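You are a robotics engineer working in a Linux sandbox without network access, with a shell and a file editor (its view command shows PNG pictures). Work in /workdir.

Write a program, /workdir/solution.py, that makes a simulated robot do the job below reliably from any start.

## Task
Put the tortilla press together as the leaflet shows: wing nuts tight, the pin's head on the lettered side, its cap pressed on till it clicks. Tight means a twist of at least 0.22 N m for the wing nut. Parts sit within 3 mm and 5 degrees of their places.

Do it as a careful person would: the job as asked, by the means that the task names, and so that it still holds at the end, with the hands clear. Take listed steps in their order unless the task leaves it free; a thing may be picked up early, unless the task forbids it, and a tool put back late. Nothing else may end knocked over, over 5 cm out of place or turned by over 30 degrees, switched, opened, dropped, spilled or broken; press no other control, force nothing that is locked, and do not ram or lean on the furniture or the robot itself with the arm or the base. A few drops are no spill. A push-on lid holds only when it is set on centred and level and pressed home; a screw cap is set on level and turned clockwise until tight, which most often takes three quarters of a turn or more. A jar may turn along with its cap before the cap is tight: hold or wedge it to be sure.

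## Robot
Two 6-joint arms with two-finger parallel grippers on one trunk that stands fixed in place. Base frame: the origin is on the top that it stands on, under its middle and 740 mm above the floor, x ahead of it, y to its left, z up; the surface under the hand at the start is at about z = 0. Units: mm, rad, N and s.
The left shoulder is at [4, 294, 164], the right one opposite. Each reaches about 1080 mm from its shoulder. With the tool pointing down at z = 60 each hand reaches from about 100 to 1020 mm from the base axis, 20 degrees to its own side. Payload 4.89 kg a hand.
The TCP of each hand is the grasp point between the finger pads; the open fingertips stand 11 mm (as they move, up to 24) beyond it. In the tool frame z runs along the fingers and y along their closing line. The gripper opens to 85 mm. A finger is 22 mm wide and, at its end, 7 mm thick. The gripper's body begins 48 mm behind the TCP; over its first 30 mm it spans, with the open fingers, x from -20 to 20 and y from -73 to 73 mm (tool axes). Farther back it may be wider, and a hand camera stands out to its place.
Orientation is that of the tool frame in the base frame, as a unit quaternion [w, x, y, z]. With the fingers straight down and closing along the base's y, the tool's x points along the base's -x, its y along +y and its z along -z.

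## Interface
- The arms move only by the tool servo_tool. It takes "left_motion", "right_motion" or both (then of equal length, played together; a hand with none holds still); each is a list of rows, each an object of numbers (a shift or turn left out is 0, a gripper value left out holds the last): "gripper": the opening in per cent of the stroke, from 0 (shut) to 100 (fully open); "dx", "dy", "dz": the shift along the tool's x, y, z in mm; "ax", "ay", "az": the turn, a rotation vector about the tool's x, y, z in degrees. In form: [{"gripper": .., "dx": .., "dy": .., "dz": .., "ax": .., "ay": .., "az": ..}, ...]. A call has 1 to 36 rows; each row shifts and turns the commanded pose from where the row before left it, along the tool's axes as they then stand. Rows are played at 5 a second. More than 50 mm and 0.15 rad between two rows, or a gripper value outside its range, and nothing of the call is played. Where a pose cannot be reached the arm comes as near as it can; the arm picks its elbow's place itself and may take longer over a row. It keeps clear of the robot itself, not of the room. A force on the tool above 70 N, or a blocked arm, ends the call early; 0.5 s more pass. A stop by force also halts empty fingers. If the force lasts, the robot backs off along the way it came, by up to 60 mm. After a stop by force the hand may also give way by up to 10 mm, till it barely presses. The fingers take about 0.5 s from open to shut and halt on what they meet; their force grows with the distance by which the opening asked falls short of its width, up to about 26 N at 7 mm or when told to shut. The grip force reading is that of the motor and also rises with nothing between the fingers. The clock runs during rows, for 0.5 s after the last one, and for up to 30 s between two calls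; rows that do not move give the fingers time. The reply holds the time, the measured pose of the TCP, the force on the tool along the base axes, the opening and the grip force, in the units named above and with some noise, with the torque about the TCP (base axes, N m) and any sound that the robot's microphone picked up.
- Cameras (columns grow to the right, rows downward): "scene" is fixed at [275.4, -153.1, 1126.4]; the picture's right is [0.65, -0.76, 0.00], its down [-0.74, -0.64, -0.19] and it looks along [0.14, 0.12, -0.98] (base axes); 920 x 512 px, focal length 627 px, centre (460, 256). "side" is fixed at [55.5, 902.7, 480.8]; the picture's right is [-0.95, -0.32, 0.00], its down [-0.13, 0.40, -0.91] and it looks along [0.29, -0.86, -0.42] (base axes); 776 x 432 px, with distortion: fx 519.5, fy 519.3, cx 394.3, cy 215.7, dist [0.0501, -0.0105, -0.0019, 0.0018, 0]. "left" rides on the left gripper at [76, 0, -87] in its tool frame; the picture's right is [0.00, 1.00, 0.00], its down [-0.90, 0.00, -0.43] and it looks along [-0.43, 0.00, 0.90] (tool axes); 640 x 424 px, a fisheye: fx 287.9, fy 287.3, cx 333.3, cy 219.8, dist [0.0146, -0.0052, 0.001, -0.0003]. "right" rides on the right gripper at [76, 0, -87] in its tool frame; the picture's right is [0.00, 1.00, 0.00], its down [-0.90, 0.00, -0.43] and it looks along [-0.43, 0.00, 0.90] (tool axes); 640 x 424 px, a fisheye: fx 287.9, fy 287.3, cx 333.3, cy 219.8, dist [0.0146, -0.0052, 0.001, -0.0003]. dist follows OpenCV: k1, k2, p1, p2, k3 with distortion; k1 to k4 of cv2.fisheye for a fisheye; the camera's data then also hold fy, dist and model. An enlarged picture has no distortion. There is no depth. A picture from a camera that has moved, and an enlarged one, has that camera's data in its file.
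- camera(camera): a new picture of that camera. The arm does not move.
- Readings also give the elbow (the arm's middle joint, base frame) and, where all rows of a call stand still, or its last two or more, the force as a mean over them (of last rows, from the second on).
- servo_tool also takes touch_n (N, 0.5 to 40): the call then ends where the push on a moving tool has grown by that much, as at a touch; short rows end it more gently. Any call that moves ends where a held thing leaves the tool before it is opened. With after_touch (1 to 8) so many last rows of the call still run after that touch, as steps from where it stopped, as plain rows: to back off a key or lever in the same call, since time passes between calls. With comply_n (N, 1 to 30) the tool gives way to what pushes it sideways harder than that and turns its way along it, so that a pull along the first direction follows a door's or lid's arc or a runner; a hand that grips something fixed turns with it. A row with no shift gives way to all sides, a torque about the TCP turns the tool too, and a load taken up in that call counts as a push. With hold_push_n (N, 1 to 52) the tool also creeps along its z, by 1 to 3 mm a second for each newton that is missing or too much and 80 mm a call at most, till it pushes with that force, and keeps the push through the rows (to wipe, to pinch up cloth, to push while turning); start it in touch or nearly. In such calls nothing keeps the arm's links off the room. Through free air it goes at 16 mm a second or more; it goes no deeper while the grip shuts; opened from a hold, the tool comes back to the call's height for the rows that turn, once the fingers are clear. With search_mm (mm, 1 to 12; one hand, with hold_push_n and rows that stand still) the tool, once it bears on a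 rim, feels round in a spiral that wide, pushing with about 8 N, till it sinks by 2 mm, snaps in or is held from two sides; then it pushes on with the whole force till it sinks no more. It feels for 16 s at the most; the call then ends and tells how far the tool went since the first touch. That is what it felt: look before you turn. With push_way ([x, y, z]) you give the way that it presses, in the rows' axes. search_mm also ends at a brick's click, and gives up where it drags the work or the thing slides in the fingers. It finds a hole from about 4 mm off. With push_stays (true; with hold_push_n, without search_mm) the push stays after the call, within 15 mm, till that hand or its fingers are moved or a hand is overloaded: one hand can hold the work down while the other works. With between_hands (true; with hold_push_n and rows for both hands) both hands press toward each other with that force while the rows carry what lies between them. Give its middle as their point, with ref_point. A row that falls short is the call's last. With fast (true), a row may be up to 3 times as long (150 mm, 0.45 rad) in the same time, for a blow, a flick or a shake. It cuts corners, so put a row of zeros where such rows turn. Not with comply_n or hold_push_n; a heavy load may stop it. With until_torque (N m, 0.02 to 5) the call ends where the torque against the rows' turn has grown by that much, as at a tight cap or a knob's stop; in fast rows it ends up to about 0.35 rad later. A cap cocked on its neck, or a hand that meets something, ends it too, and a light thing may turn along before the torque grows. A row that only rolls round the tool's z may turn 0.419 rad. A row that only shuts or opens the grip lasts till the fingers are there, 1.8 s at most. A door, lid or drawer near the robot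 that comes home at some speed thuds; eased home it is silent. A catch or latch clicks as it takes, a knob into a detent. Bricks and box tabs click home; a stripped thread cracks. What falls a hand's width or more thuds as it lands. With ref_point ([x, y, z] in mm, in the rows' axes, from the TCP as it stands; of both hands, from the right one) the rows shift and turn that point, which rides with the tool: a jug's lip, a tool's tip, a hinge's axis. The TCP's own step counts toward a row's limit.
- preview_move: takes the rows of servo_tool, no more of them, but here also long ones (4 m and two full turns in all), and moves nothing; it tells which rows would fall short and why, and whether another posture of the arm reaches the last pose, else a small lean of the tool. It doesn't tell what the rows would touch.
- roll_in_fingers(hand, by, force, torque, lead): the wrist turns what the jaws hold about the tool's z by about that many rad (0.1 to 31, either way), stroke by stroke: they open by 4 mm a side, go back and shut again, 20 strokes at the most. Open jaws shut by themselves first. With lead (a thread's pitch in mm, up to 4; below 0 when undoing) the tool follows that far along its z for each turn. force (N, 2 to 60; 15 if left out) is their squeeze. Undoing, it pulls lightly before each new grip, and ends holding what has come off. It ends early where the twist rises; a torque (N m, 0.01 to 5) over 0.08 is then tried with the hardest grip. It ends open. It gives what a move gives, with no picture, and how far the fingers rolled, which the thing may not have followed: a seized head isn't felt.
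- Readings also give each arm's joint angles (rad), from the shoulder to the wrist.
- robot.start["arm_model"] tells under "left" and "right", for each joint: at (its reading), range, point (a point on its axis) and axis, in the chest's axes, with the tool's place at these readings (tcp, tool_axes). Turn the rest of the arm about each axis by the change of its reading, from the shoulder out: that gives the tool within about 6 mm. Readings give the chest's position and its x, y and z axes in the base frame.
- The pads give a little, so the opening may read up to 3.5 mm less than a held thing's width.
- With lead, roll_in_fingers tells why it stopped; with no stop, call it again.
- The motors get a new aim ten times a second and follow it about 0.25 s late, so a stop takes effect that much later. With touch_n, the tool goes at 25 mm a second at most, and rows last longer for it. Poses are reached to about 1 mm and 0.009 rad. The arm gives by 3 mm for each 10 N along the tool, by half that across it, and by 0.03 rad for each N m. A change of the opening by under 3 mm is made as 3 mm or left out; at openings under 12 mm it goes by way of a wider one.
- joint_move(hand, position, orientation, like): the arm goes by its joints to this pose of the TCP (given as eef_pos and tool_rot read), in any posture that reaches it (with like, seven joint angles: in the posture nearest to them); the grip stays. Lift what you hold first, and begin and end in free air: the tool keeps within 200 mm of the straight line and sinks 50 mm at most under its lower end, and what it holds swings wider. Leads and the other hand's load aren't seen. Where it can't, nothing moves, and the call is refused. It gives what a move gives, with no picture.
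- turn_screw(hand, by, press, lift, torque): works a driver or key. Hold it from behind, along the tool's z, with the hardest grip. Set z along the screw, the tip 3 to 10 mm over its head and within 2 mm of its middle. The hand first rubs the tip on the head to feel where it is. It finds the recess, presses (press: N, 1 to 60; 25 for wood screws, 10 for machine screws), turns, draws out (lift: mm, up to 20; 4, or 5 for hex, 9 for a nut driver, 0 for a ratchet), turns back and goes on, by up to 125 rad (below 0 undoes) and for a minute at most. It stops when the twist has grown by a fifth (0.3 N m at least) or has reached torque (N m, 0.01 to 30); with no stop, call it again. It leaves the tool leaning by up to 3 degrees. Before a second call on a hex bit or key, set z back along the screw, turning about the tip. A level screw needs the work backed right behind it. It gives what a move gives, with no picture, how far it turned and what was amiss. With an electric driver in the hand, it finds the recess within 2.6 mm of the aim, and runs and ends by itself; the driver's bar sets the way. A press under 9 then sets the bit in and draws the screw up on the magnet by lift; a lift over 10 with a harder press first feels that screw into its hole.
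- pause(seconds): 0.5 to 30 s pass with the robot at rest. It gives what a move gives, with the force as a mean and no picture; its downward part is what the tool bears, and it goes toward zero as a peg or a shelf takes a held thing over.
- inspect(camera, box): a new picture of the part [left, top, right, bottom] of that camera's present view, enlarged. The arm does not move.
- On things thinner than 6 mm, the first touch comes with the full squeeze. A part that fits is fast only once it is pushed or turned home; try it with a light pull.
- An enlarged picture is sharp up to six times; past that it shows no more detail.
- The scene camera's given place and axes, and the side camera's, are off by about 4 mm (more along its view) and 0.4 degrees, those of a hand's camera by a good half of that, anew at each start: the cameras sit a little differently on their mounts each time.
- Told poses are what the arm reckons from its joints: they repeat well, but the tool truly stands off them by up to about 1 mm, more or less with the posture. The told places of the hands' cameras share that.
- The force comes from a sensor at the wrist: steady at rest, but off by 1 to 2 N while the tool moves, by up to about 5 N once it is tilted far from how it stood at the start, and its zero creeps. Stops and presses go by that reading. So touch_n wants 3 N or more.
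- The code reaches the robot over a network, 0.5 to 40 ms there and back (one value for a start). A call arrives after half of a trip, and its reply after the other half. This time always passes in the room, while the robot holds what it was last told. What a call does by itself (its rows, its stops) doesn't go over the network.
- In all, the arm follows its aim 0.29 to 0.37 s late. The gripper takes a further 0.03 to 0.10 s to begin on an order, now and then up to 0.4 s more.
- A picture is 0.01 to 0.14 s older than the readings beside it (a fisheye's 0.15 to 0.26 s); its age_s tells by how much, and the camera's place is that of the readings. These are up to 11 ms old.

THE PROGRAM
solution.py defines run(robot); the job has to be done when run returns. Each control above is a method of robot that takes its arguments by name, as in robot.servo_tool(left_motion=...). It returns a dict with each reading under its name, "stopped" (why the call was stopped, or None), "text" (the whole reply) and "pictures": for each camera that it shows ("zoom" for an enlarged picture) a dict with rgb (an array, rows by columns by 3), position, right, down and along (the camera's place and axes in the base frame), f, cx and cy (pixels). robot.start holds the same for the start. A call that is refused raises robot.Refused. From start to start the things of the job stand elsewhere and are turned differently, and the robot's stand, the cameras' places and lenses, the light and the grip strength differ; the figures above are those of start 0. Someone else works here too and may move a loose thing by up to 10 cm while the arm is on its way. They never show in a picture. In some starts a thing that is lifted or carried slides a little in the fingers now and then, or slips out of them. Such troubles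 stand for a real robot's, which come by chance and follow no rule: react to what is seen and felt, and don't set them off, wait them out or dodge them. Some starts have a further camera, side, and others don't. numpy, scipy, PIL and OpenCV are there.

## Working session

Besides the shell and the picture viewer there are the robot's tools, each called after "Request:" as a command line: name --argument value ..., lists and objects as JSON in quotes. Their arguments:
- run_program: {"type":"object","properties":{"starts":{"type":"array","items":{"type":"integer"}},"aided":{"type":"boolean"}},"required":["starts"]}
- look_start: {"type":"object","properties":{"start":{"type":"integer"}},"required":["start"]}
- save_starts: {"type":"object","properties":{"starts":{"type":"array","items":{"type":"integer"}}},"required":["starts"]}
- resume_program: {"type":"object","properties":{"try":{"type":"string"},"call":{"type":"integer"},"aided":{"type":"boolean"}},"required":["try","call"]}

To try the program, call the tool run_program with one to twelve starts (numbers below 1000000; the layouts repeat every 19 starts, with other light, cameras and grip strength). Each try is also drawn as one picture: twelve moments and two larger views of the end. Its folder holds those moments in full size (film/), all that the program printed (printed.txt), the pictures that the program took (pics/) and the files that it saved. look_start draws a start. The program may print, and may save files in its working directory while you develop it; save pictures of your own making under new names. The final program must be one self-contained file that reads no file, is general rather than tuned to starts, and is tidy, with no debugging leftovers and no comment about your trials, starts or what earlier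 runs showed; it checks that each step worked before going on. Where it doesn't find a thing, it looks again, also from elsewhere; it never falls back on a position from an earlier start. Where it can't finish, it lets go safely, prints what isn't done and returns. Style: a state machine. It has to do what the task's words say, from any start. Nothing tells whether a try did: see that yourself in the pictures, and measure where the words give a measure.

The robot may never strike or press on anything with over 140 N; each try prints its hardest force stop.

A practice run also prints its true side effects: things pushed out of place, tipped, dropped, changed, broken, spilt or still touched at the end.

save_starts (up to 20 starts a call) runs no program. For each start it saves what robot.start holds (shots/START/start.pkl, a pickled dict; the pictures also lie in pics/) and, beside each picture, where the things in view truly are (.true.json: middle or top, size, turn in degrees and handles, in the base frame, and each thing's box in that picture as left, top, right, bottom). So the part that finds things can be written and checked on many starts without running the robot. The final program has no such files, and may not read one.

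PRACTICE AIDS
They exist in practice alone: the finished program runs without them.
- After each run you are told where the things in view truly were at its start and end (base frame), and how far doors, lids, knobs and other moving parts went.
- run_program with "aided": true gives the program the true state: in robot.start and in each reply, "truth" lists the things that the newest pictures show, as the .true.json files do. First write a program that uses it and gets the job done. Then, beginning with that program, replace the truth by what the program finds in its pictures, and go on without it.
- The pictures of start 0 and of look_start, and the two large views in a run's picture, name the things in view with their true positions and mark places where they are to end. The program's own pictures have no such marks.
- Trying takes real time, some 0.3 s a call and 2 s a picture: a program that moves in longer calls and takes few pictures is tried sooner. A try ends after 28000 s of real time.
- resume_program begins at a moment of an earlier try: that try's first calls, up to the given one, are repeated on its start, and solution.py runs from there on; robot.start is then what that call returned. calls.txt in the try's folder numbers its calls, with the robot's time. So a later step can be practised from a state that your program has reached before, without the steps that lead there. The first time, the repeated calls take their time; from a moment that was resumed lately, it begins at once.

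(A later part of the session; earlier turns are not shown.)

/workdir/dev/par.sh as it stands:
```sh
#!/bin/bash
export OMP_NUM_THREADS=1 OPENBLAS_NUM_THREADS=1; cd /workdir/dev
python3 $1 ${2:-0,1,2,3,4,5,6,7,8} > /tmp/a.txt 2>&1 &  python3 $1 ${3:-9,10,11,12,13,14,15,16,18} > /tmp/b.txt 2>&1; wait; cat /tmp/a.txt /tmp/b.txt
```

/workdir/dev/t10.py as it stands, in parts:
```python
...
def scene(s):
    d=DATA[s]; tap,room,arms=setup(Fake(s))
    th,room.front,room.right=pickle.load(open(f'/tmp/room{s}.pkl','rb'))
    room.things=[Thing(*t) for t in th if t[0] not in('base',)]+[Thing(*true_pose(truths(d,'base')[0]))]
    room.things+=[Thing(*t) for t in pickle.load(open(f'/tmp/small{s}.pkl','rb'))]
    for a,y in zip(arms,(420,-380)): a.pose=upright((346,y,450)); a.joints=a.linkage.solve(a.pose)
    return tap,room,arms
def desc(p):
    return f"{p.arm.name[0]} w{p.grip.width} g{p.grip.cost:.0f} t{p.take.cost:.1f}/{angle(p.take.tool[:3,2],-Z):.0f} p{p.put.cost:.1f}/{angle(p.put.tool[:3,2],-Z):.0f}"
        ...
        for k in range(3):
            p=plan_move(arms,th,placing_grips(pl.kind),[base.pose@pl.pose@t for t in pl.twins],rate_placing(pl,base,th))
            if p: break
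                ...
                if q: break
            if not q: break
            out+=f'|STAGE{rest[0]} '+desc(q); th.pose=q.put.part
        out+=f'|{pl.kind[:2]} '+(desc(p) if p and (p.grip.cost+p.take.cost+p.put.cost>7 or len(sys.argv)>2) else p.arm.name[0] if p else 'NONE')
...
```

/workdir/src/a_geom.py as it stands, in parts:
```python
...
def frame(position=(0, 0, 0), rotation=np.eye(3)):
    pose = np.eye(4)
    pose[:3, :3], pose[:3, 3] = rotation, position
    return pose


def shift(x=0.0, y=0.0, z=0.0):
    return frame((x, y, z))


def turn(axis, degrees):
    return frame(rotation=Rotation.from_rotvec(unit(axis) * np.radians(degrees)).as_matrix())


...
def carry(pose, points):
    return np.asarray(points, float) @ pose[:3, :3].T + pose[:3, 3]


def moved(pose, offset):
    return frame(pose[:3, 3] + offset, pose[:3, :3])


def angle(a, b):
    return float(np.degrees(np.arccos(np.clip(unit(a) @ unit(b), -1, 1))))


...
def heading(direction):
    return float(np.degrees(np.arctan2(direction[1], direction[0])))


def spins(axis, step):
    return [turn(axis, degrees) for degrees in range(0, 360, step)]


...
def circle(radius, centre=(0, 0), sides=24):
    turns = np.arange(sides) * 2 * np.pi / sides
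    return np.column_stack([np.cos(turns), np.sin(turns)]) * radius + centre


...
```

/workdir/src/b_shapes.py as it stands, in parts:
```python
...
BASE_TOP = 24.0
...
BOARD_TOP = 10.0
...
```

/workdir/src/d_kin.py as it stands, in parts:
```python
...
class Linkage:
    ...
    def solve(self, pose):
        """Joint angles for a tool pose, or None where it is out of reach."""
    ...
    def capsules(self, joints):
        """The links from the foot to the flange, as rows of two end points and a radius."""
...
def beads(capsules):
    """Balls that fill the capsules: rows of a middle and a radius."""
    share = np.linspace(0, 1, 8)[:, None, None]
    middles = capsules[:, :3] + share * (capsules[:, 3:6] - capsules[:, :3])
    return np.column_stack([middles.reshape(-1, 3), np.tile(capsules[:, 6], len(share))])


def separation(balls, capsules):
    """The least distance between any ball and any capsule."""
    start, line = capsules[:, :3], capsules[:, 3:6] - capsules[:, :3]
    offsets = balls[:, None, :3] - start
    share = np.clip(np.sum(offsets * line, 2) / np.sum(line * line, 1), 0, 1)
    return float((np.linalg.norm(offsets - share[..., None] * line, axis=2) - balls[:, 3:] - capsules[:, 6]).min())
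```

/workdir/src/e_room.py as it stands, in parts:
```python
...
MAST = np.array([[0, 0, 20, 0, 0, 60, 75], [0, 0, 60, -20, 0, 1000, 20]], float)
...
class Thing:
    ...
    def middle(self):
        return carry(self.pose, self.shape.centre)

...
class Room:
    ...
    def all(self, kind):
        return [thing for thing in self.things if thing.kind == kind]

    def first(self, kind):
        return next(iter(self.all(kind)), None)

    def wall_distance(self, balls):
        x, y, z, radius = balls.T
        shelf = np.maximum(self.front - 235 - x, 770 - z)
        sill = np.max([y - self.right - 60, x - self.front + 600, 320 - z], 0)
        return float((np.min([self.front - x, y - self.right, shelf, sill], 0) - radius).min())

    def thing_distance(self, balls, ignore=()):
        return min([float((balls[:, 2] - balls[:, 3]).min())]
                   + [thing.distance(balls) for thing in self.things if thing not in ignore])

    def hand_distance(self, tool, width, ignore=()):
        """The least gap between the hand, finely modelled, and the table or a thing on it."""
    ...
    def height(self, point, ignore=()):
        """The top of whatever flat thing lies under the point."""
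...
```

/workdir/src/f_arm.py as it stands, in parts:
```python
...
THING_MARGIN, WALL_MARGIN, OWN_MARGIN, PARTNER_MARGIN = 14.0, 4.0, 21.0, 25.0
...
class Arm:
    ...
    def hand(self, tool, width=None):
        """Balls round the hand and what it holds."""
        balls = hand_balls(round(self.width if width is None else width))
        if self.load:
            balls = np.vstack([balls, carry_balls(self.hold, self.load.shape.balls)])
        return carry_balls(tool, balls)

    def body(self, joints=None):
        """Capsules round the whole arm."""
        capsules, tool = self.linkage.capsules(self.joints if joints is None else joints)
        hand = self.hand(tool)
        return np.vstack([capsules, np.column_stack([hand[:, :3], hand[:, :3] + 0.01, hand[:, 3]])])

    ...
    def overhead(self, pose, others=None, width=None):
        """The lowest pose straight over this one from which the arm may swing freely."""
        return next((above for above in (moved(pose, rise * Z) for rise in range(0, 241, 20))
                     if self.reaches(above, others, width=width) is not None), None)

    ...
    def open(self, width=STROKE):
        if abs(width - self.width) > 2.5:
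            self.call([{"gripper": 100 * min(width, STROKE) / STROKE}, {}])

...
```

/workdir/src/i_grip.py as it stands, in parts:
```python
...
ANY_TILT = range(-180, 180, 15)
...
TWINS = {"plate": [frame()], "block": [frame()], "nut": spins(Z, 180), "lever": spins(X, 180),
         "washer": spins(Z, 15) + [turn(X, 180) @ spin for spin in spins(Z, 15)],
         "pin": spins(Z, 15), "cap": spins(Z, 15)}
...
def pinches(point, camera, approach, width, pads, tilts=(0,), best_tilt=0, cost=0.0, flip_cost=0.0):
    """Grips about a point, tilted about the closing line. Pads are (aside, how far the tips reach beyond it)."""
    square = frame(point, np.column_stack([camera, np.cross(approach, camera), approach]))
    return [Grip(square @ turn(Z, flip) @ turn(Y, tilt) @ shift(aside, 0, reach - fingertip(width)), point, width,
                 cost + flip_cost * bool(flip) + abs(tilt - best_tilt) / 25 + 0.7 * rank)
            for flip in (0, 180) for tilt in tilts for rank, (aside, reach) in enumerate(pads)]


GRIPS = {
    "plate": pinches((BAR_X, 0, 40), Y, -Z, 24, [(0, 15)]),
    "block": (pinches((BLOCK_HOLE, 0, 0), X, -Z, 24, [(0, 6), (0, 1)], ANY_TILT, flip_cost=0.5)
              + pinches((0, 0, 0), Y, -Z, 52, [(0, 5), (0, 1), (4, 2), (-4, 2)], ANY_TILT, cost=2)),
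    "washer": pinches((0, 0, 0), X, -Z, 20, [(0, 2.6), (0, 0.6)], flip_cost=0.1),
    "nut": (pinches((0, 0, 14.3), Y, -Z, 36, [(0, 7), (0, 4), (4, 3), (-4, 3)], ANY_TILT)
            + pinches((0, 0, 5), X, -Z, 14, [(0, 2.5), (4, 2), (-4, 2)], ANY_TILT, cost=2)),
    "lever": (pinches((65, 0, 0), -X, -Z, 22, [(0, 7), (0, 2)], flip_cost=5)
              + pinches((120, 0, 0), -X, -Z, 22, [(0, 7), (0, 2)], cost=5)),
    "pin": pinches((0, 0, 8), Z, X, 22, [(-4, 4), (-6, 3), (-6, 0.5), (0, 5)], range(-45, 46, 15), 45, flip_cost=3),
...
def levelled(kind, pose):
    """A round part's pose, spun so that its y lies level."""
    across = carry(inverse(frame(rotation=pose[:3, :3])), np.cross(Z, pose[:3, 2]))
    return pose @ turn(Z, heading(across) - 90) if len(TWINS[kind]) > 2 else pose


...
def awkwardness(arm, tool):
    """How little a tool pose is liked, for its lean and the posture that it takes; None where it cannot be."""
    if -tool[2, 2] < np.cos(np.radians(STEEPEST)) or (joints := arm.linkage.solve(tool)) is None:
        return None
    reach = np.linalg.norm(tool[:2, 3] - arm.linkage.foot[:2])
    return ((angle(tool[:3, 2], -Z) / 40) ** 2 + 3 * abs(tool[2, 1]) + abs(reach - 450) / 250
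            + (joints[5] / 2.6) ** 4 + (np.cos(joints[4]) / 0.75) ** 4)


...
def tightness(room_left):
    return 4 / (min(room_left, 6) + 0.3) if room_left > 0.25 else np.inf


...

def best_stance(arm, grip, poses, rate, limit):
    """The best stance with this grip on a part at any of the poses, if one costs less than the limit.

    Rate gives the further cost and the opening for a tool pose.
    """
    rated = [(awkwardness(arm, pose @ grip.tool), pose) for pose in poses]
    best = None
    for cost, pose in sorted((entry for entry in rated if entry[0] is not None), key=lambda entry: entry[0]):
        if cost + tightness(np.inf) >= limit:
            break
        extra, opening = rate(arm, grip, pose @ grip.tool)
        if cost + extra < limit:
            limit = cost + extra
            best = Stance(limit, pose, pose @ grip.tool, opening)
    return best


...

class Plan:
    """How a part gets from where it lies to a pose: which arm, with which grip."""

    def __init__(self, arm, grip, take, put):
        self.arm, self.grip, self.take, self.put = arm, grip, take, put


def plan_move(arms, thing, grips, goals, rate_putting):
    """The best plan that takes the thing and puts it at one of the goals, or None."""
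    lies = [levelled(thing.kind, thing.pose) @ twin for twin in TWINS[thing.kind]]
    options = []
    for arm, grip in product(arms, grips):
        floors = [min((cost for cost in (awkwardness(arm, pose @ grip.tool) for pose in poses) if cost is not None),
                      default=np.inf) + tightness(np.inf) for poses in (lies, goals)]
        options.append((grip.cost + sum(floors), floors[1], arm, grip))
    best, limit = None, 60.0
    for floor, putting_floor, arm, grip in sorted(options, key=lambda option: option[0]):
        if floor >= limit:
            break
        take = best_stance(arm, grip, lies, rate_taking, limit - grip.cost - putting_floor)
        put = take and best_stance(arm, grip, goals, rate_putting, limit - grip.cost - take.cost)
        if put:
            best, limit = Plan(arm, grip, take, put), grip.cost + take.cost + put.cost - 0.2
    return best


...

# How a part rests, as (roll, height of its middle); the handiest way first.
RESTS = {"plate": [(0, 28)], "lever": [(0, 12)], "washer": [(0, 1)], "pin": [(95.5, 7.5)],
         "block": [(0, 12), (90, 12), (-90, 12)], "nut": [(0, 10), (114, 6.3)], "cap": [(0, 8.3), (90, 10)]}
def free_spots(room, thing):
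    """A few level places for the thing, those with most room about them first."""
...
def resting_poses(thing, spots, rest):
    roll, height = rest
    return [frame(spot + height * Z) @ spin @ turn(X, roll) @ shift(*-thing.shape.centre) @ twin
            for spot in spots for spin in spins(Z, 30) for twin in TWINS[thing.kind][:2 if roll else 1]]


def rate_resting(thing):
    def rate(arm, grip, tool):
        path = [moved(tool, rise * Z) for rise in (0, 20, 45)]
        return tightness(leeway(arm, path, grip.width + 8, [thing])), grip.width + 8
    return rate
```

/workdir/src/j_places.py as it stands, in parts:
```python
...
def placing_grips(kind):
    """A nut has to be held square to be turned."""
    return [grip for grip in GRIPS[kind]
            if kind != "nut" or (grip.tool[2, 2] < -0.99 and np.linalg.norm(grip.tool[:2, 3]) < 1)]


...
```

```bash
cd /workdir/dev; cat > t11.py <<'E'
from t10 import *
def why(arm,tool,w,ignore=()):
    j=arm.linkage.solve(tool)
    if j is None: return 'ik'
    caps,t=arm.linkage.capsules(j); hand=arm.hand(t,w); whole=np.vstack([beads(caps[2:]),hand])
    d=dict(own=separation(np.vstack([beads(caps[5:]),hand]),caps[:3])-OWN_MARGIN,own2=separation(hand,caps[4:6])+12-OWN_MARGIN,mast=separation(whole,MAST)-PARTNER_MARGIN,partner=separation(whole,arm.partner.body())-PARTNER_MARGIN,
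       wall=arm.room.wall_distance(whole)-WALL_MARGIN,links=arm.room.thing_distance(beads(caps[2:]))-THING_MARGIN,hand=arm.room.hand_distance(tool,w,ignore))
    return {k:round(v,1) for k,v in d.items() if v<1}, arm.overhead(moved(tool,45*Z),width=w) is not None
if __name__=='__main__':
  s=int(sys.argv[1]); kind=sys.argv[2]; tap,room,arms=scene(s); base=room.first('base')
  for th in room.all(kind):
    print(th.middle.round(),angle(th.pose[:3,2],Z))
    for arm in arms:
        for gr in eval(sys.argv[3]):
            for tw in TWINS[kind][:2]:
                tool=levelled(kind,th.pose)@tw@gr.tool
                if -tool[2,2]>.4: print(arm.name,gr.width,round(gr.cost,1),round(angle(tool[:3,2],-Z)),why(arm,tool,gr.width+7))
E
python3 t11.py 0 lever "GRIPS[kind][:3:2]"; python3 t11.py 0 nut "placing_grips(kind)[:1]";  python3 t11.py 3 nut "placing_grips(kind)[:1]"; python3 t11.py 9 pin "[g for g in GRIPS[kind] if g.cost<2.5]" | head -30
```

```text
[248. 336.  17.] 4.056633744687198
left 22 0.0 4 ik
left 22 5.0 4 ik
right 22 0.0 4 ({'mast': -39.4, 'partner': -17.2, 'hand': 0.8}, False)
right 22 5.0 4 ({'mast': -39.4, 'partner': -17.2, 'hand': 0.8}, False)
[ 192. -144.   10.] 0.651061194851778
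left 36 0.0 1 ({}, True)
left 36 0.0 1 ({}, True)
right 36 0.0 1 ({}, False)
right 36 0.0 1 ({}, False)
[ 280. -132.   10.] 0.06175609709255315
left 36 0.0 0 ({'hand': -1.5}, True)
left 36 0.0 0 ({'hand': -1.7}, True)
right 36 0.0 0 ({'hand': -1.5}, True)
right 36 0.0 0 ({'hand': -1.7}, True)
[ 367. -504.   11.] 0.8618777593203567
left 36 0.0 1 ik
left 36 0.0 1 ik
right 36 0.0 1 ({'hand': -2.7}, True)
right 36 0.0 1 ({'hand': -2.6}, True)
[ 276. -375.   20.] 0.7909400804288778
left 36 0.0 1 ({'mast': -19.7, 'partner': -15.5}, False)
left 36 0.0 1 ({'mast': -19.7}, False)
right 36 0.0 1 ik
right 36 0.0 1 ik
[ 340. -405.   20.] 89.70223197605677
left 22 2.4 15 ({}, True)
left 22 2.4 21 ik
left 22 1.8 0 ({'mast': -17.9}, False)
left 22 1.8 15 ik
left 22 1.2 15 ({'mast': -45.3, 'partner': -6.4}, False)
left 22 1.2 21 ({'mast': -48.2, 'hand': -1.5}, False)
left 22 1.9 15 ({'mast': -46.1, 'partner': -7.2}, False)
left 22 1.9 21 ({'mast': -49.3, 'hand': -1.0}, False)
left 22 0.6 30 ({'mast': -67.7, 'partner': -65.9}, False)
left 22 0.6 33 ({'mast': -80.0, 'partner': -35.0, 'hand': -3.9}, False)
left 22 1.3 30 ({'mast': -68.2, 'partner': -67.5}, False)
left 22 1.3 33 ({'mast': -81.1, 'partner': -35.9, 'hand': -4.0}, False)
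left 22 2.0 30 ({'mast': -68.2, 'partner': -67.4}, False)
left 22 2.0 33 ({'mast': -81.7, 'partner': -34.4, 'hand': -2.0}, False)
left 22 0.0 45 ({'mast': -85.0, 'partner': -117.5, 'hand': -1.1}, False)
left 22 0.0 47 ({'mast': -102.4, 'partner': -97.8, 'hand': -4.9}, False)
left 22 0.7 45 ({'mast': -85.1, 'partner': -117.7, 'hand': -1.8}, False)
left 22 0.7 47 ({'mast': -102.8, 'partner': -98.6, 'hand': -4.9}, False)
left 22 1.4 45 ({'mast': -84.5, 'partner': -116.5, 'hand': -0.0}, False)
left 22 1.4 47 ({'mast': -102.8, 'partner': -97.0, 'hand': -4.9}, False)
left 22 2.1 45 ({'mast': -84.6, 'partner': -116.8}, False)
left 22 2.1 47 ({'mast': -101.5, 'partner': -95.4, 'hand': -4.1}, False)
right 22 2.4 15 ({}, True)
right 22 2.4 21 ({'hand': 0.6}, True)
right 22 1.8 0 ik
right 22 1.8 15 ik
right 22 1.2 15 ik
right 22 1.2 21 ik
right 22 1.9 15 ik
```

```bash
cd /workdir; python3 - <<'E'
p='src/i_grip.py'; s=open(p).read()
s=s.replace('''[(0, 7), (0, 4), (4, 3), (-4, 3)], ANY_TILT)
''','''[(0, 7), (0, 4), (0, 2), (4, 3), (-4, 3)], ANY_TILT)
            + pinches((0, 0, 14), X, -Z, 4, [(0, 3.5)], cost=2)
''')
s=s.replace('''    "lever": (pinches((65, 0, 0), -X, -Z, 22, [(0, 7), (0, 2)], flip_cost=5)
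              + pinches((120, 0, 0), -X, -Z, 22, [(0, 7), (0, 2)], cost=5)),''','''    "lever": [grip for x, cost in ((65, 0), (100, 3), (140, 4), (180, 6))
              for grip in pinches((x, 0, 0), -X, -Z, 22, [(0, 6), (0, 2)], range(-45, 46, 15), cost=cost, flip_cost=2)],''')
open(p,'w').write(s)
E
cd dev; cat > t12.py <<'E'
from t11 import *
import collections
s=int(sys.argv[1]); kind=sys.argv[2]; tap,room,arms=scene(s)
th=max(room.all(kind),key=lambda t:angle(t.pose[:3,2],Z)); sp=free_spots(room,th); print(th.middle,np.round(sp))
for rest in RESTS[kind][:2]:
  poses=resting_poses(th,sp[:1],rest); C=collections.defaultdict(list)
  for gr in GRIPS[kind]:
    for P in poses:
        tool=P@gr.tool
        if abs(tool[2,1])<.1 and .4<-tool[2,2]<.9 and gr.width>30:
            w=why(arms[1],tool,gr.width+8,[th]); C[round(angle(tool[:3,2],-Z)),bool(tool[2,0]>0),round(gr.cost*10)%7].append('ik' if w=='ik' else 'ok' if not w[0] else str(w[0]))
  for k in sorted(C): print(rest,k,collections.Counter(C[k]).most_common(3))
E
python3 t12.py 16 block | cut -c1-170 | head -30
```

```text
[ 219.77 -277.97   11.79] [[ 200. -270.    0.]
 [ 200. -360.    0.]
 [ 200. -450.    0.]
 [ 410. -450.    0.]]
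(0, 12) (30, False, 4) [('ik', 64), ('ok', 32)]
(0, 12) (30, True, 4) [('ik', 56), ('ok', 32), ("{'own': -18.6}", 2)]
(0, 12) (45, False, 3) [('ik', 56), ('ok', 28), ("{'hand': 0.7}", 6)]
(0, 12) (45, True, 3) [('ik', 48), ('ok', 40), ("{'own2': -3.2}", 4)]
(0, 12) (60, False, 2) [('ik', 64), ("{'hand': -26.1}", 4), ("{'hand': -24.1}", 4)]
(0, 12) (60, True, 2) [('ik', 40), ('ok', 30), ("{'hand': 0.7}", 10)]
(90, 12) (30, False, 2) [('ik', 32), ('ok', 16)]
(90, 12) (30, False, 5) [('ik', 32), ('ok', 16)]
(90, 12) (30, True, 2) [('ik', 28), ('ok', 16), ("{'own': -18.6}", 1)]
(90, 12) (30, True, 5) [('ik', 28), ('ok', 16), ("{'own': -18.6}", 1)]
(90, 12) (45, False, 3) [('ik', 28), ('ok', 14), ("{'hand': 0.7}", 3)]
(90, 12) (45, False, 4) [('ik', 28), ('ok', 14), ("{'hand': 0.7}", 3)]
(90, 12) (45, True, 3) [('ik', 24), ('ok', 20), ("{'own2': -3.2}", 2)]
(90, 12) (45, True, 4) [('ik', 24), ('ok', 20), ("{'own2': -3.2}", 2)]
(90, 12) (60, False, 3) [('ik', 32), ("{'hand': -26.1}", 2), ("{'hand': -24.1}", 2)]
(90, 12) (60, False, 4) [('ik', 32), ("{'hand': -26.1}", 2), ("{'hand': -24.1}", 2)]
(90, 12) (60, True, 3) [('ik', 20), ('ok', 15), ("{'hand': 0.7}", 5)]
(90, 12) (60, True, 4) [('ik', 20), ('ok', 15), ("{'hand': 0.7}", 5)]
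```

```bash
cd /workdir; python3 - <<'E'
p='src/i_grip.py'; s=open(p).read()
s=s.replace("[(0, 7), (0, 4), (0, 2), (4, 3), (-4, 3)]","[(0, 7), (0, 4), (0, 2), (6, 4), (-6, 4), (7, 3), (-7, 3)]")
a=s.index('# How a part rests'); b=s.index('def rate_resting')
s=s[:a]+'''# The rolls at which a part may be let go of, the handiest first. A nut rights itself from a slight one.
RESTS = {"plate": [0], "lever": [0], "washer": [0], "pin": [95.5], "block": [0, 90, -90], "nut": [0, 20, 114],
         "cap": [0, 90]}


def free_spots(arms, thing):
    """A few level places for the thing, with room about them and in easy reach."""
    room = arms[0].room
    standing = np.vstack([carry(other.pose, other.shape.skin[other.shape.skin[:, 2] > BOARD_TOP + 1]
                                if other.kind in BOARDS else other.shape.skin)
                          for other in room.things if other is not thing])[:, :2]
    spots = []
    for x, y in product(range(170, 601, 25), range(-475, 476, 25)):
        around = min(np.linalg.norm(standing - (x, y), axis=1).min(),
                     room.wall_distance(np.array([[x, y, 30, 60]]))) - thing.shape.radius
        reach = min(np.linalg.norm(arm.linkage.foot[:2] - (x, y)) for arm in arms)
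        if around > 15:
            way = np.linalg.norm(thing.middle[:2] - (x, y))
            spots.append((abs(reach - 450) / 3 + way / 12 - min(around, 70), x, y))
    chosen = []
    for _, x, y in sorted(spots):
        if len(chosen) < 4 and all(np.linalg.norm(other[:2] - (x, y)) > 70 for other in chosen):
            heights = [room.height(point, [thing]) for point in circle(thing.shape.radius + 6, (x, y), 8)]
            if np.ptp(heights) < 1 and heights[0] < BASE_TOP - 5:
                chosen.append(np.array([x, y, heights[0]]))
    return chosen


def resting_poses(thing, spots, roll):
    lie = turn(X, roll) @ shift(*-thing.shape.centre)
    lie = moved(lie, -Z * carry(lie, thing.shape.corners)[:, 2].min())
    return [frame(spot) @ spin @ lie @ twin for spot in spots for spin in spins(Z, 30)
            for twin in TWINS[thing.kind] if len(TWINS[thing.kind]) < 3 or abs(twin[0, 0]) > 0.99]


'''+s[b:]
s+='''

def plan_rest(arms, thing):
    """The best plan to set the thing down on a free spot, in the handiest way that it can be."""
    spots = free_spots(arms, thing)
    plans = (plan_move(arms, thing, GRIPS[thing.kind], resting_poses(thing, spots, roll), rate_resting(thing))
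             for roll in RESTS[thing.kind])
    return next(filter(None, plans), None)
'''
open(p,'w').write(s)
p='dev/t10.py'; s=open(p).read()
a=s.index("            sp=free_spots"); b=s.index("            if not q: break")
s=s[:a]+"            q=plan_rest(arms,th)\n"+s[b:]
s=s.replace("out+=f'|STAGE{rest[0]} '+desc(q); th.pose=q.put.part","out+=f'|STAGE{angle(q.put.part[:3,2],Z):.0f}@{q.put.part[:2,3].round()} '+desc(q); th.pose=q.put.part\n            if th.kind=='nut' and angle(th.pose[:3,2],Z)<30: th.pose=shift(*th.pose[:3,3])@turn(Z,heading(th.pose[:3,0]))")
s=s.replace(">7 or",">9 or")
open(p,'w').write(s)
E
cd dev; ./par.sh t10.py
```

```text
0 |pl l|bl r|bl r|wa r|wa r|STAGE0@[195.   0.] r w36 g1 t1.9/30 p1.3/30|nu r|nu r|le l w22 g6 t3.2/31 p1.5/30|pi l|ca r 12
1 |pl l|bl r|bl r|wa r|wa r|nu r|nu r|le l|pi l|ca r 5
2 |pl l|bl r|bl r|wa r|wa r|STAGE0@[ 495. -375.] r w14 g4 t2.6/21 p2.4/30|nu r|nu r|le l|pi r|ca r 14
3 |pl l|bl r|bl r|wa r|wa r|nu r w36 g1 t7.0/1 p0.7/0|STAGE0@[ 495. -325.] r w36 g1 t1.7/15 p0.8/15|nu r|le l w22 g2 t4.8/45 p2.9/45|pi r|ca r 8
4 |pl l|bl l|bl l|wa r|wa r|STAGE0@[ 495. -425.] r w36 g1 t1.6/14 p0.8/15|nu r|nu r|le l w22 g6 t3.0/31 p1.3/30|pi l|ca r 13
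5 |pl l|bl r|bl r|wa r|wa r|STAGE0@[170.  25.] r w14 g4 t1.6/7 p2.5/30|nu r|nu r|le l w22 g7 t2.2/16 p1.0/15|pi l|ca r 15
6 |pl l|bl r|bl r|wa r|wa r|nu r|nu r|le l|pi l w22 g2 t4.3/15 p2.3/0|ca r 7
7 |pl l|bl l|STAGE90@[ 520. -425.] r w52 g6 t1.0/15 p0.8/15|STAGE0@[ 445. -450.] r w52 g4 t2.9/30 p4.1/60|bl r|wa r|wa l|STAGE0@[ 520. -400.] r w14 g3 t2.1/38 p2.9/15|nu r|STAGE0@[195.   0.] r w14 g3 t2.1/15 p1.5/15|nu l|le l|pi l|ca r 23
8 |pl l|bl r|bl r|wa r|wa r|STAGE0@[ 495. -375.] r w36 g1 t1.8/15 p0.8/15|nu r|STAGE0@[ 495. -375.] r w36 g1 t1.8/16 p0.8/15|nu r|le r|pi r w22 g3 t9.8/30 p2.2/0|ca r 26
9 |pl l|bl r|STAGE90@[ 495. -325.] r w52 g5 t0.9/15 p0.8/15|STAGE0@[ 520. -400.] r w52 g3 t3.5/60 p1.3/30|bl r|wa r|wa r|STAGE114@[ 529. -400.] r w36 g8 t3.9/6 p1.7/6|STAGE20@[ 497. -328.] r w36 g7 t4.3/39 p3.8/55|nu r|nu r|le l w22 g5 t2.7/33 p2.0/30|pi NONE|ca r 35
10 |pl l|STAGE90@[ 495. -450.] r w52 g6 t1.5/5 p0.7/0|STAGE90@[ 495. -450.] r w52 g6 t0.7/0 p0.7/0|STAGE90@[ 495. -450.] r w52 g6 t0.7/0 p0.7/0|bl NONE|bl r|wa r|wa r|nu r|nu r|le l w22 g6 t3.9/30 p1.4/30|pi l|ca l 11
11 |pl l|bl r|bl r|wa r|wa r|STAGE0@[ 495. -400.] r w36 g1 t1.8/15 p0.8/15|nu r|nu l|le l|pi l|ca r 8
12 |pl l|bl r|bl r|wa r|wa r|nu r|STAGE0@[ 495. -475.] r w36 g1 t1.8/15 p0.8/15|nu r|le l w22 g7 t3.2/30 p1.6/30|pi l w22 g2 t4.1/15 p2.7/0|ca r 9
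13 |pl l|bl r|bl r|wa r|wa r|nu r|nu r|le l|pi l|ca l 8
14 |pl l|bl r|bl r|wa r|wa r|nu r|nu r|le l w22 g6 t4.8/34 p1.4/30|pi l|ca l 5
15 |pl l|STAGE0@[ 495. -375.] r w52 g3 t3.4/33 p1.3/30|bl r|bl r|wa r|wa r|nu r|STAGE0@[ 495. -475.] r w36 g1 t2.6/30 p1.3/30|nu r|le l w22 g8 t4.5/45 p2.4/45|pi l|ca l 13
16 |pl l|bl r|STAGE90@[ 495. -400.] r w52 g8 t2.5/30 p1.2/30|STAGE0@[ 545. -350.] r w52 g5 t1.3/30 p5.2/60|bl r|wa r|wa r|STAGE0@[ 495. -400.] r w14 g3 t2.3/16 p1.5/15|nu r|nu r|le l|pi l|ca l 12
18 |pl l|bl r|bl l|wa r|wa r|nu l|nu r|le l|pi l|ca r 7
```

```bash
cd /workdir; python3 - <<'E'
p='src/i_grip.py'; s=open(p).read()
s=s.replace('''def plan_move(arms, thing, grips, goals, rate_putting):
    """The best plan that takes the thing and puts it at one of the goals, or None."""
    lies = [levelled(thing.kind, thing.pose) @ twin for twin in TWINS[thing.kind]]
''','''def plan_move(arms, grips, lies, rate_lying, goals, rate_goal):
    """The best plan that takes a part from one of the lies and puts it at one of the goals, or None."""
''')
s=s.replace("take = best_stance(arm, grip, lies, rate_taking,","take = best_stance(arm, grip, lies, rate_lying,").replace("goals, rate_putting, limit","goals, rate_goal, limit")
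s=s.replace('''class Plan:''','''def lies_of(thing):
    return [levelled(thing.kind, thing.pose) @ twin for twin in TWINS[thing.kind]]


class Plan:''')
s=s.replace("    lie = turn(X, roll) @ shift(*-thing.shape.centre)\n","    lie = levelled(thing.kind, turn(X, roll)) @ shift(*-thing.shape.centre)\n")
a=s.index('def plan_rest')
s=s[:a]+'''def plan_rest(arms, thing):
    """The best plan to set the thing down on a free spot, in the handiest way that it can be.

    An unhandy way counts only where the thing can be taken on from there.
    """
    spots, grips, rate, handier = free_spots(arms, thing), GRIPS[thing.kind], rate_resting(thing), []
    for rolls in RESTS[thing.kind]:
        rests = [pose for roll in rolls for pose in resting_poses(thing, spots, roll)]
        onward = plan_move(arms, grips, rests, rate, handier, rate) if handier else None
        goals = [onward.take.part] if onward else [] if handier else rests
        plan = plan_move(arms, grips, lies_of(thing), rate_taking, goals, rate)
        if plan:
            return plan
        handier = rests
    return None
'''
s=s.replace('''RESTS = {"plate": [0], "lever": [0], "washer": [0], "pin": [95.5], "block": [0, 90, -90], "nut": [0, 20, 114],
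         "cap": [0, 90]}''','''RESTS = {"plate": [[0]], "lever": [[0]], "washer": [[0]], "pin": [[95.5]], "block": [[0], [90, -90]],
         "nut": [[0], [20], [114]], "cap": [[0], [90]]}''')
s=s.replace("room.wall_distance(np.array([[x, y, 30, 60]]))","room.wall_distance(np.array([[x, y, 30, 120]]))")
open(p,'w').write(s)
p='dev/t10.py'; s=open(p).read()
s=s.replace("p=plan_move(arms,th,placing_grips(pl.kind),","p=plan_move(arms,placing_grips(pl.kind),lies_of(th),rate_taking,")
open(p,'w').write(s)
E
cd dev; ./par.sh t10.py 7,10,2 9,16,5
```

```text
7 |pl l|bl l|bl NONE|wa r|wa l|STAGE0@[ 520. -400.] r w14 g3 t2.1/38 p2.9/15|nu r|STAGE0@[195.   0.] r w14 g3 t2.1/15 p1.5/15|nu l|le l|pi l|ca r 26
10 |pl l|bl NONE|bl r|wa r|wa r|nu r|nu r|le l w22 g6 t3.9/30 p1.4/30|pi l|ca l 10
2 |pl l|bl r|bl r|wa r|wa r|STAGE0@[ 495. -375.] r w14 g4 t2.6/21 p2.4/30|nu r|nu r|le l|pi r|ca r 16
9 |pl l|bl r|STAGE90@[ 495. -325.] r w52 g5 t0.9/15 p0.8/15|STAGE0@[ 495. -325.] r w52 g3 t3.5/60 p1.3/30|bl r|wa r|wa r|STAGE114@[ 490. -317.] r w36 g8 t3.9/6 p2.1/6|STAGE20@[ 492. -323.] r w36 g6 t3.6/54 p1.9/40|nu r|nu r|le l w22 g5 t2.7/33 p2.0/30|STAGE96@[ 518. -514.] r w22 g2 t2.8/15 p0.9/20|pi r|ca r 58
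16 |pl l|bl r|bl NONE|wa r|wa r|STAGE0@[ 470. -225.] r w14 g3 t2.3/16 p1.5/15|nu r|nu r|le l|pi l|ca l 12
5 |pl l|bl r|bl r|wa r|wa r|STAGE0@[170.  25.] r w14 g4 t1.6/7 p2.5/30|nu r|nu r|le l w22 g7 t2.2/16 p1.0/15|pi l|ca r 15
```

```bash
cd /workdir; python3 - <<'E'
p='src/i_grip.py'; s=open(p).read()
a=s.index('# The rolls at which'); b=s.index('def free_spots')
s=s[:a]+'''# The rolls at which a part may be let go of, the handiest first; it rights itself from a slight one.
# An unhandy roll comes with the one that the part is to be brought to next.
RESTS = {"plate": {0: None}, "lever": {0: None}, "washer": {0: None}, "pin": {95.5: None},
         "block": {0: None, 15: None, -15: None, 90: 15, -90: -15}, "nut": {0: None, 20: None, 114: 20},
         "cap": {0: None, 90: None}}


'''+s[b:]
a=s.index('def plan_rest')
s=s[:a]+'''def plan_rest(arms, thing):
    """The best plan to set the thing down on a free spot, in the handiest way that it can be."""
    spots, grips, rate = free_spots(arms, thing), GRIPS[thing.kind], rate_resting(thing)
    for roll, then in RESTS[thing.kind].items():
        goals = resting_poses(thing, spots, roll)
        if then is not None:
            onward = plan_move(arms, grips, goals, rate, resting_poses(thing, spots, then), rate)
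            goals = [onward.take.part] if onward else []
        plan = plan_move(arms, grips, lies_of(thing), rate_taking, goals, rate)
        if plan:
            return plan
    return None
'''
s=s.replace('''    for arm, grip in product(arms, grips):
        floors = [min((cost for cost in (awkwardness(arm, pose @ grip.tool) for pose in poses) if cost is not None),
                      default=np.inf) + tightness(np.inf) for poses in (lies, goals)]
        options.append((grip.cost + sum(floors), floors[1], arm, grip))
''','''    for arm, grip in product(arms, grips):
        taking = least_cost(arm, grip, lies)
        if taking < np.inf:
            putting = least_cost(arm, grip, goals)
            options.append((grip.cost + taking + putting, putting, arm, grip))
''')
s=s.replace('''def best_stance(''','''def least_cost(arm, grip, poses):
    return min((awkwardness(arm, pose @ grip.tool) for pose in poses), default=np.inf) + tightness(np.inf)


def best_stance(''')
s=s.replace('''; None where it cannot be."""''','''."""''').replace('''is None:
        return None
    reach =''','''is None:
        return np.inf
    reach =''')
s=s.replace("sorted((entry for entry in rated if entry[0] is not None), key=","sorted(rated, key=")
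open(p,'w').write(s)
p='dev/t10.py'; s=open(p).read()
s=s.replace("if th.kind=='nut' and angle","if th.kind in('nut','block') and angle")
open(p,'w').write(s)
E
cd dev; ./par.sh t10.py 7,10 9,16
```

```text
7 |pl l|bl l|STAGE90@[195.   0.] r w52 g6 t1.2/15 p0.8/15|STAGE0@[470. 350.] l w52 g4 t2.0/45 p2.5/45|bl l|wa r|wa l|STAGE0@[ 520. -400.] r w14 g3 t2.1/38 p2.9/15|nu r|STAGE0@[195.   0.] r w14 g3 t2.1/15 p1.5/15|nu l|le l|pi l|ca r 23
10 |pl l|STAGE90@[170.   0.] r w52 g6 t1.6/5 p0.7/0|STAGE0@[470. 350.] l w52 g3 t3.3/60 p1.4/30|bl l|bl r|wa r|wa r|nu r|nu r|le l w22 g6 t3.9/30 p1.4/30|pi l|ca l 9
9 |pl l|bl r|STAGE15@[ 495. -325.] r w52 g4 t1.3/30 p2.8/45|bl r|wa r|wa r|STAGE114@[ 490. -317.] r w36 g8 t3.9/6 p2.1/6|STAGE20@[ 492. -398.] r w36 g6 t3.6/54 p1.9/40|nu r|nu r|le l w22 g5 t2.7/33 p2.0/30|STAGE96@[ 518. -514.] r w22 g2 t2.8/15 p0.9/20|pi r|ca r 32
16 |pl l|bl r|STAGE90@[ 545. -375.] r w52 g8 t2.5/30 p1.4/30|STAGE0@[ 470. -400.] r w52 g4 t2.1/45 p2.4/45|bl r|wa r|wa r|STAGE0@[ 470. -225.] r w14 g3 t2.3/16 p1.5/15|nu r|nu r|le l|pi l|ca l 12
```

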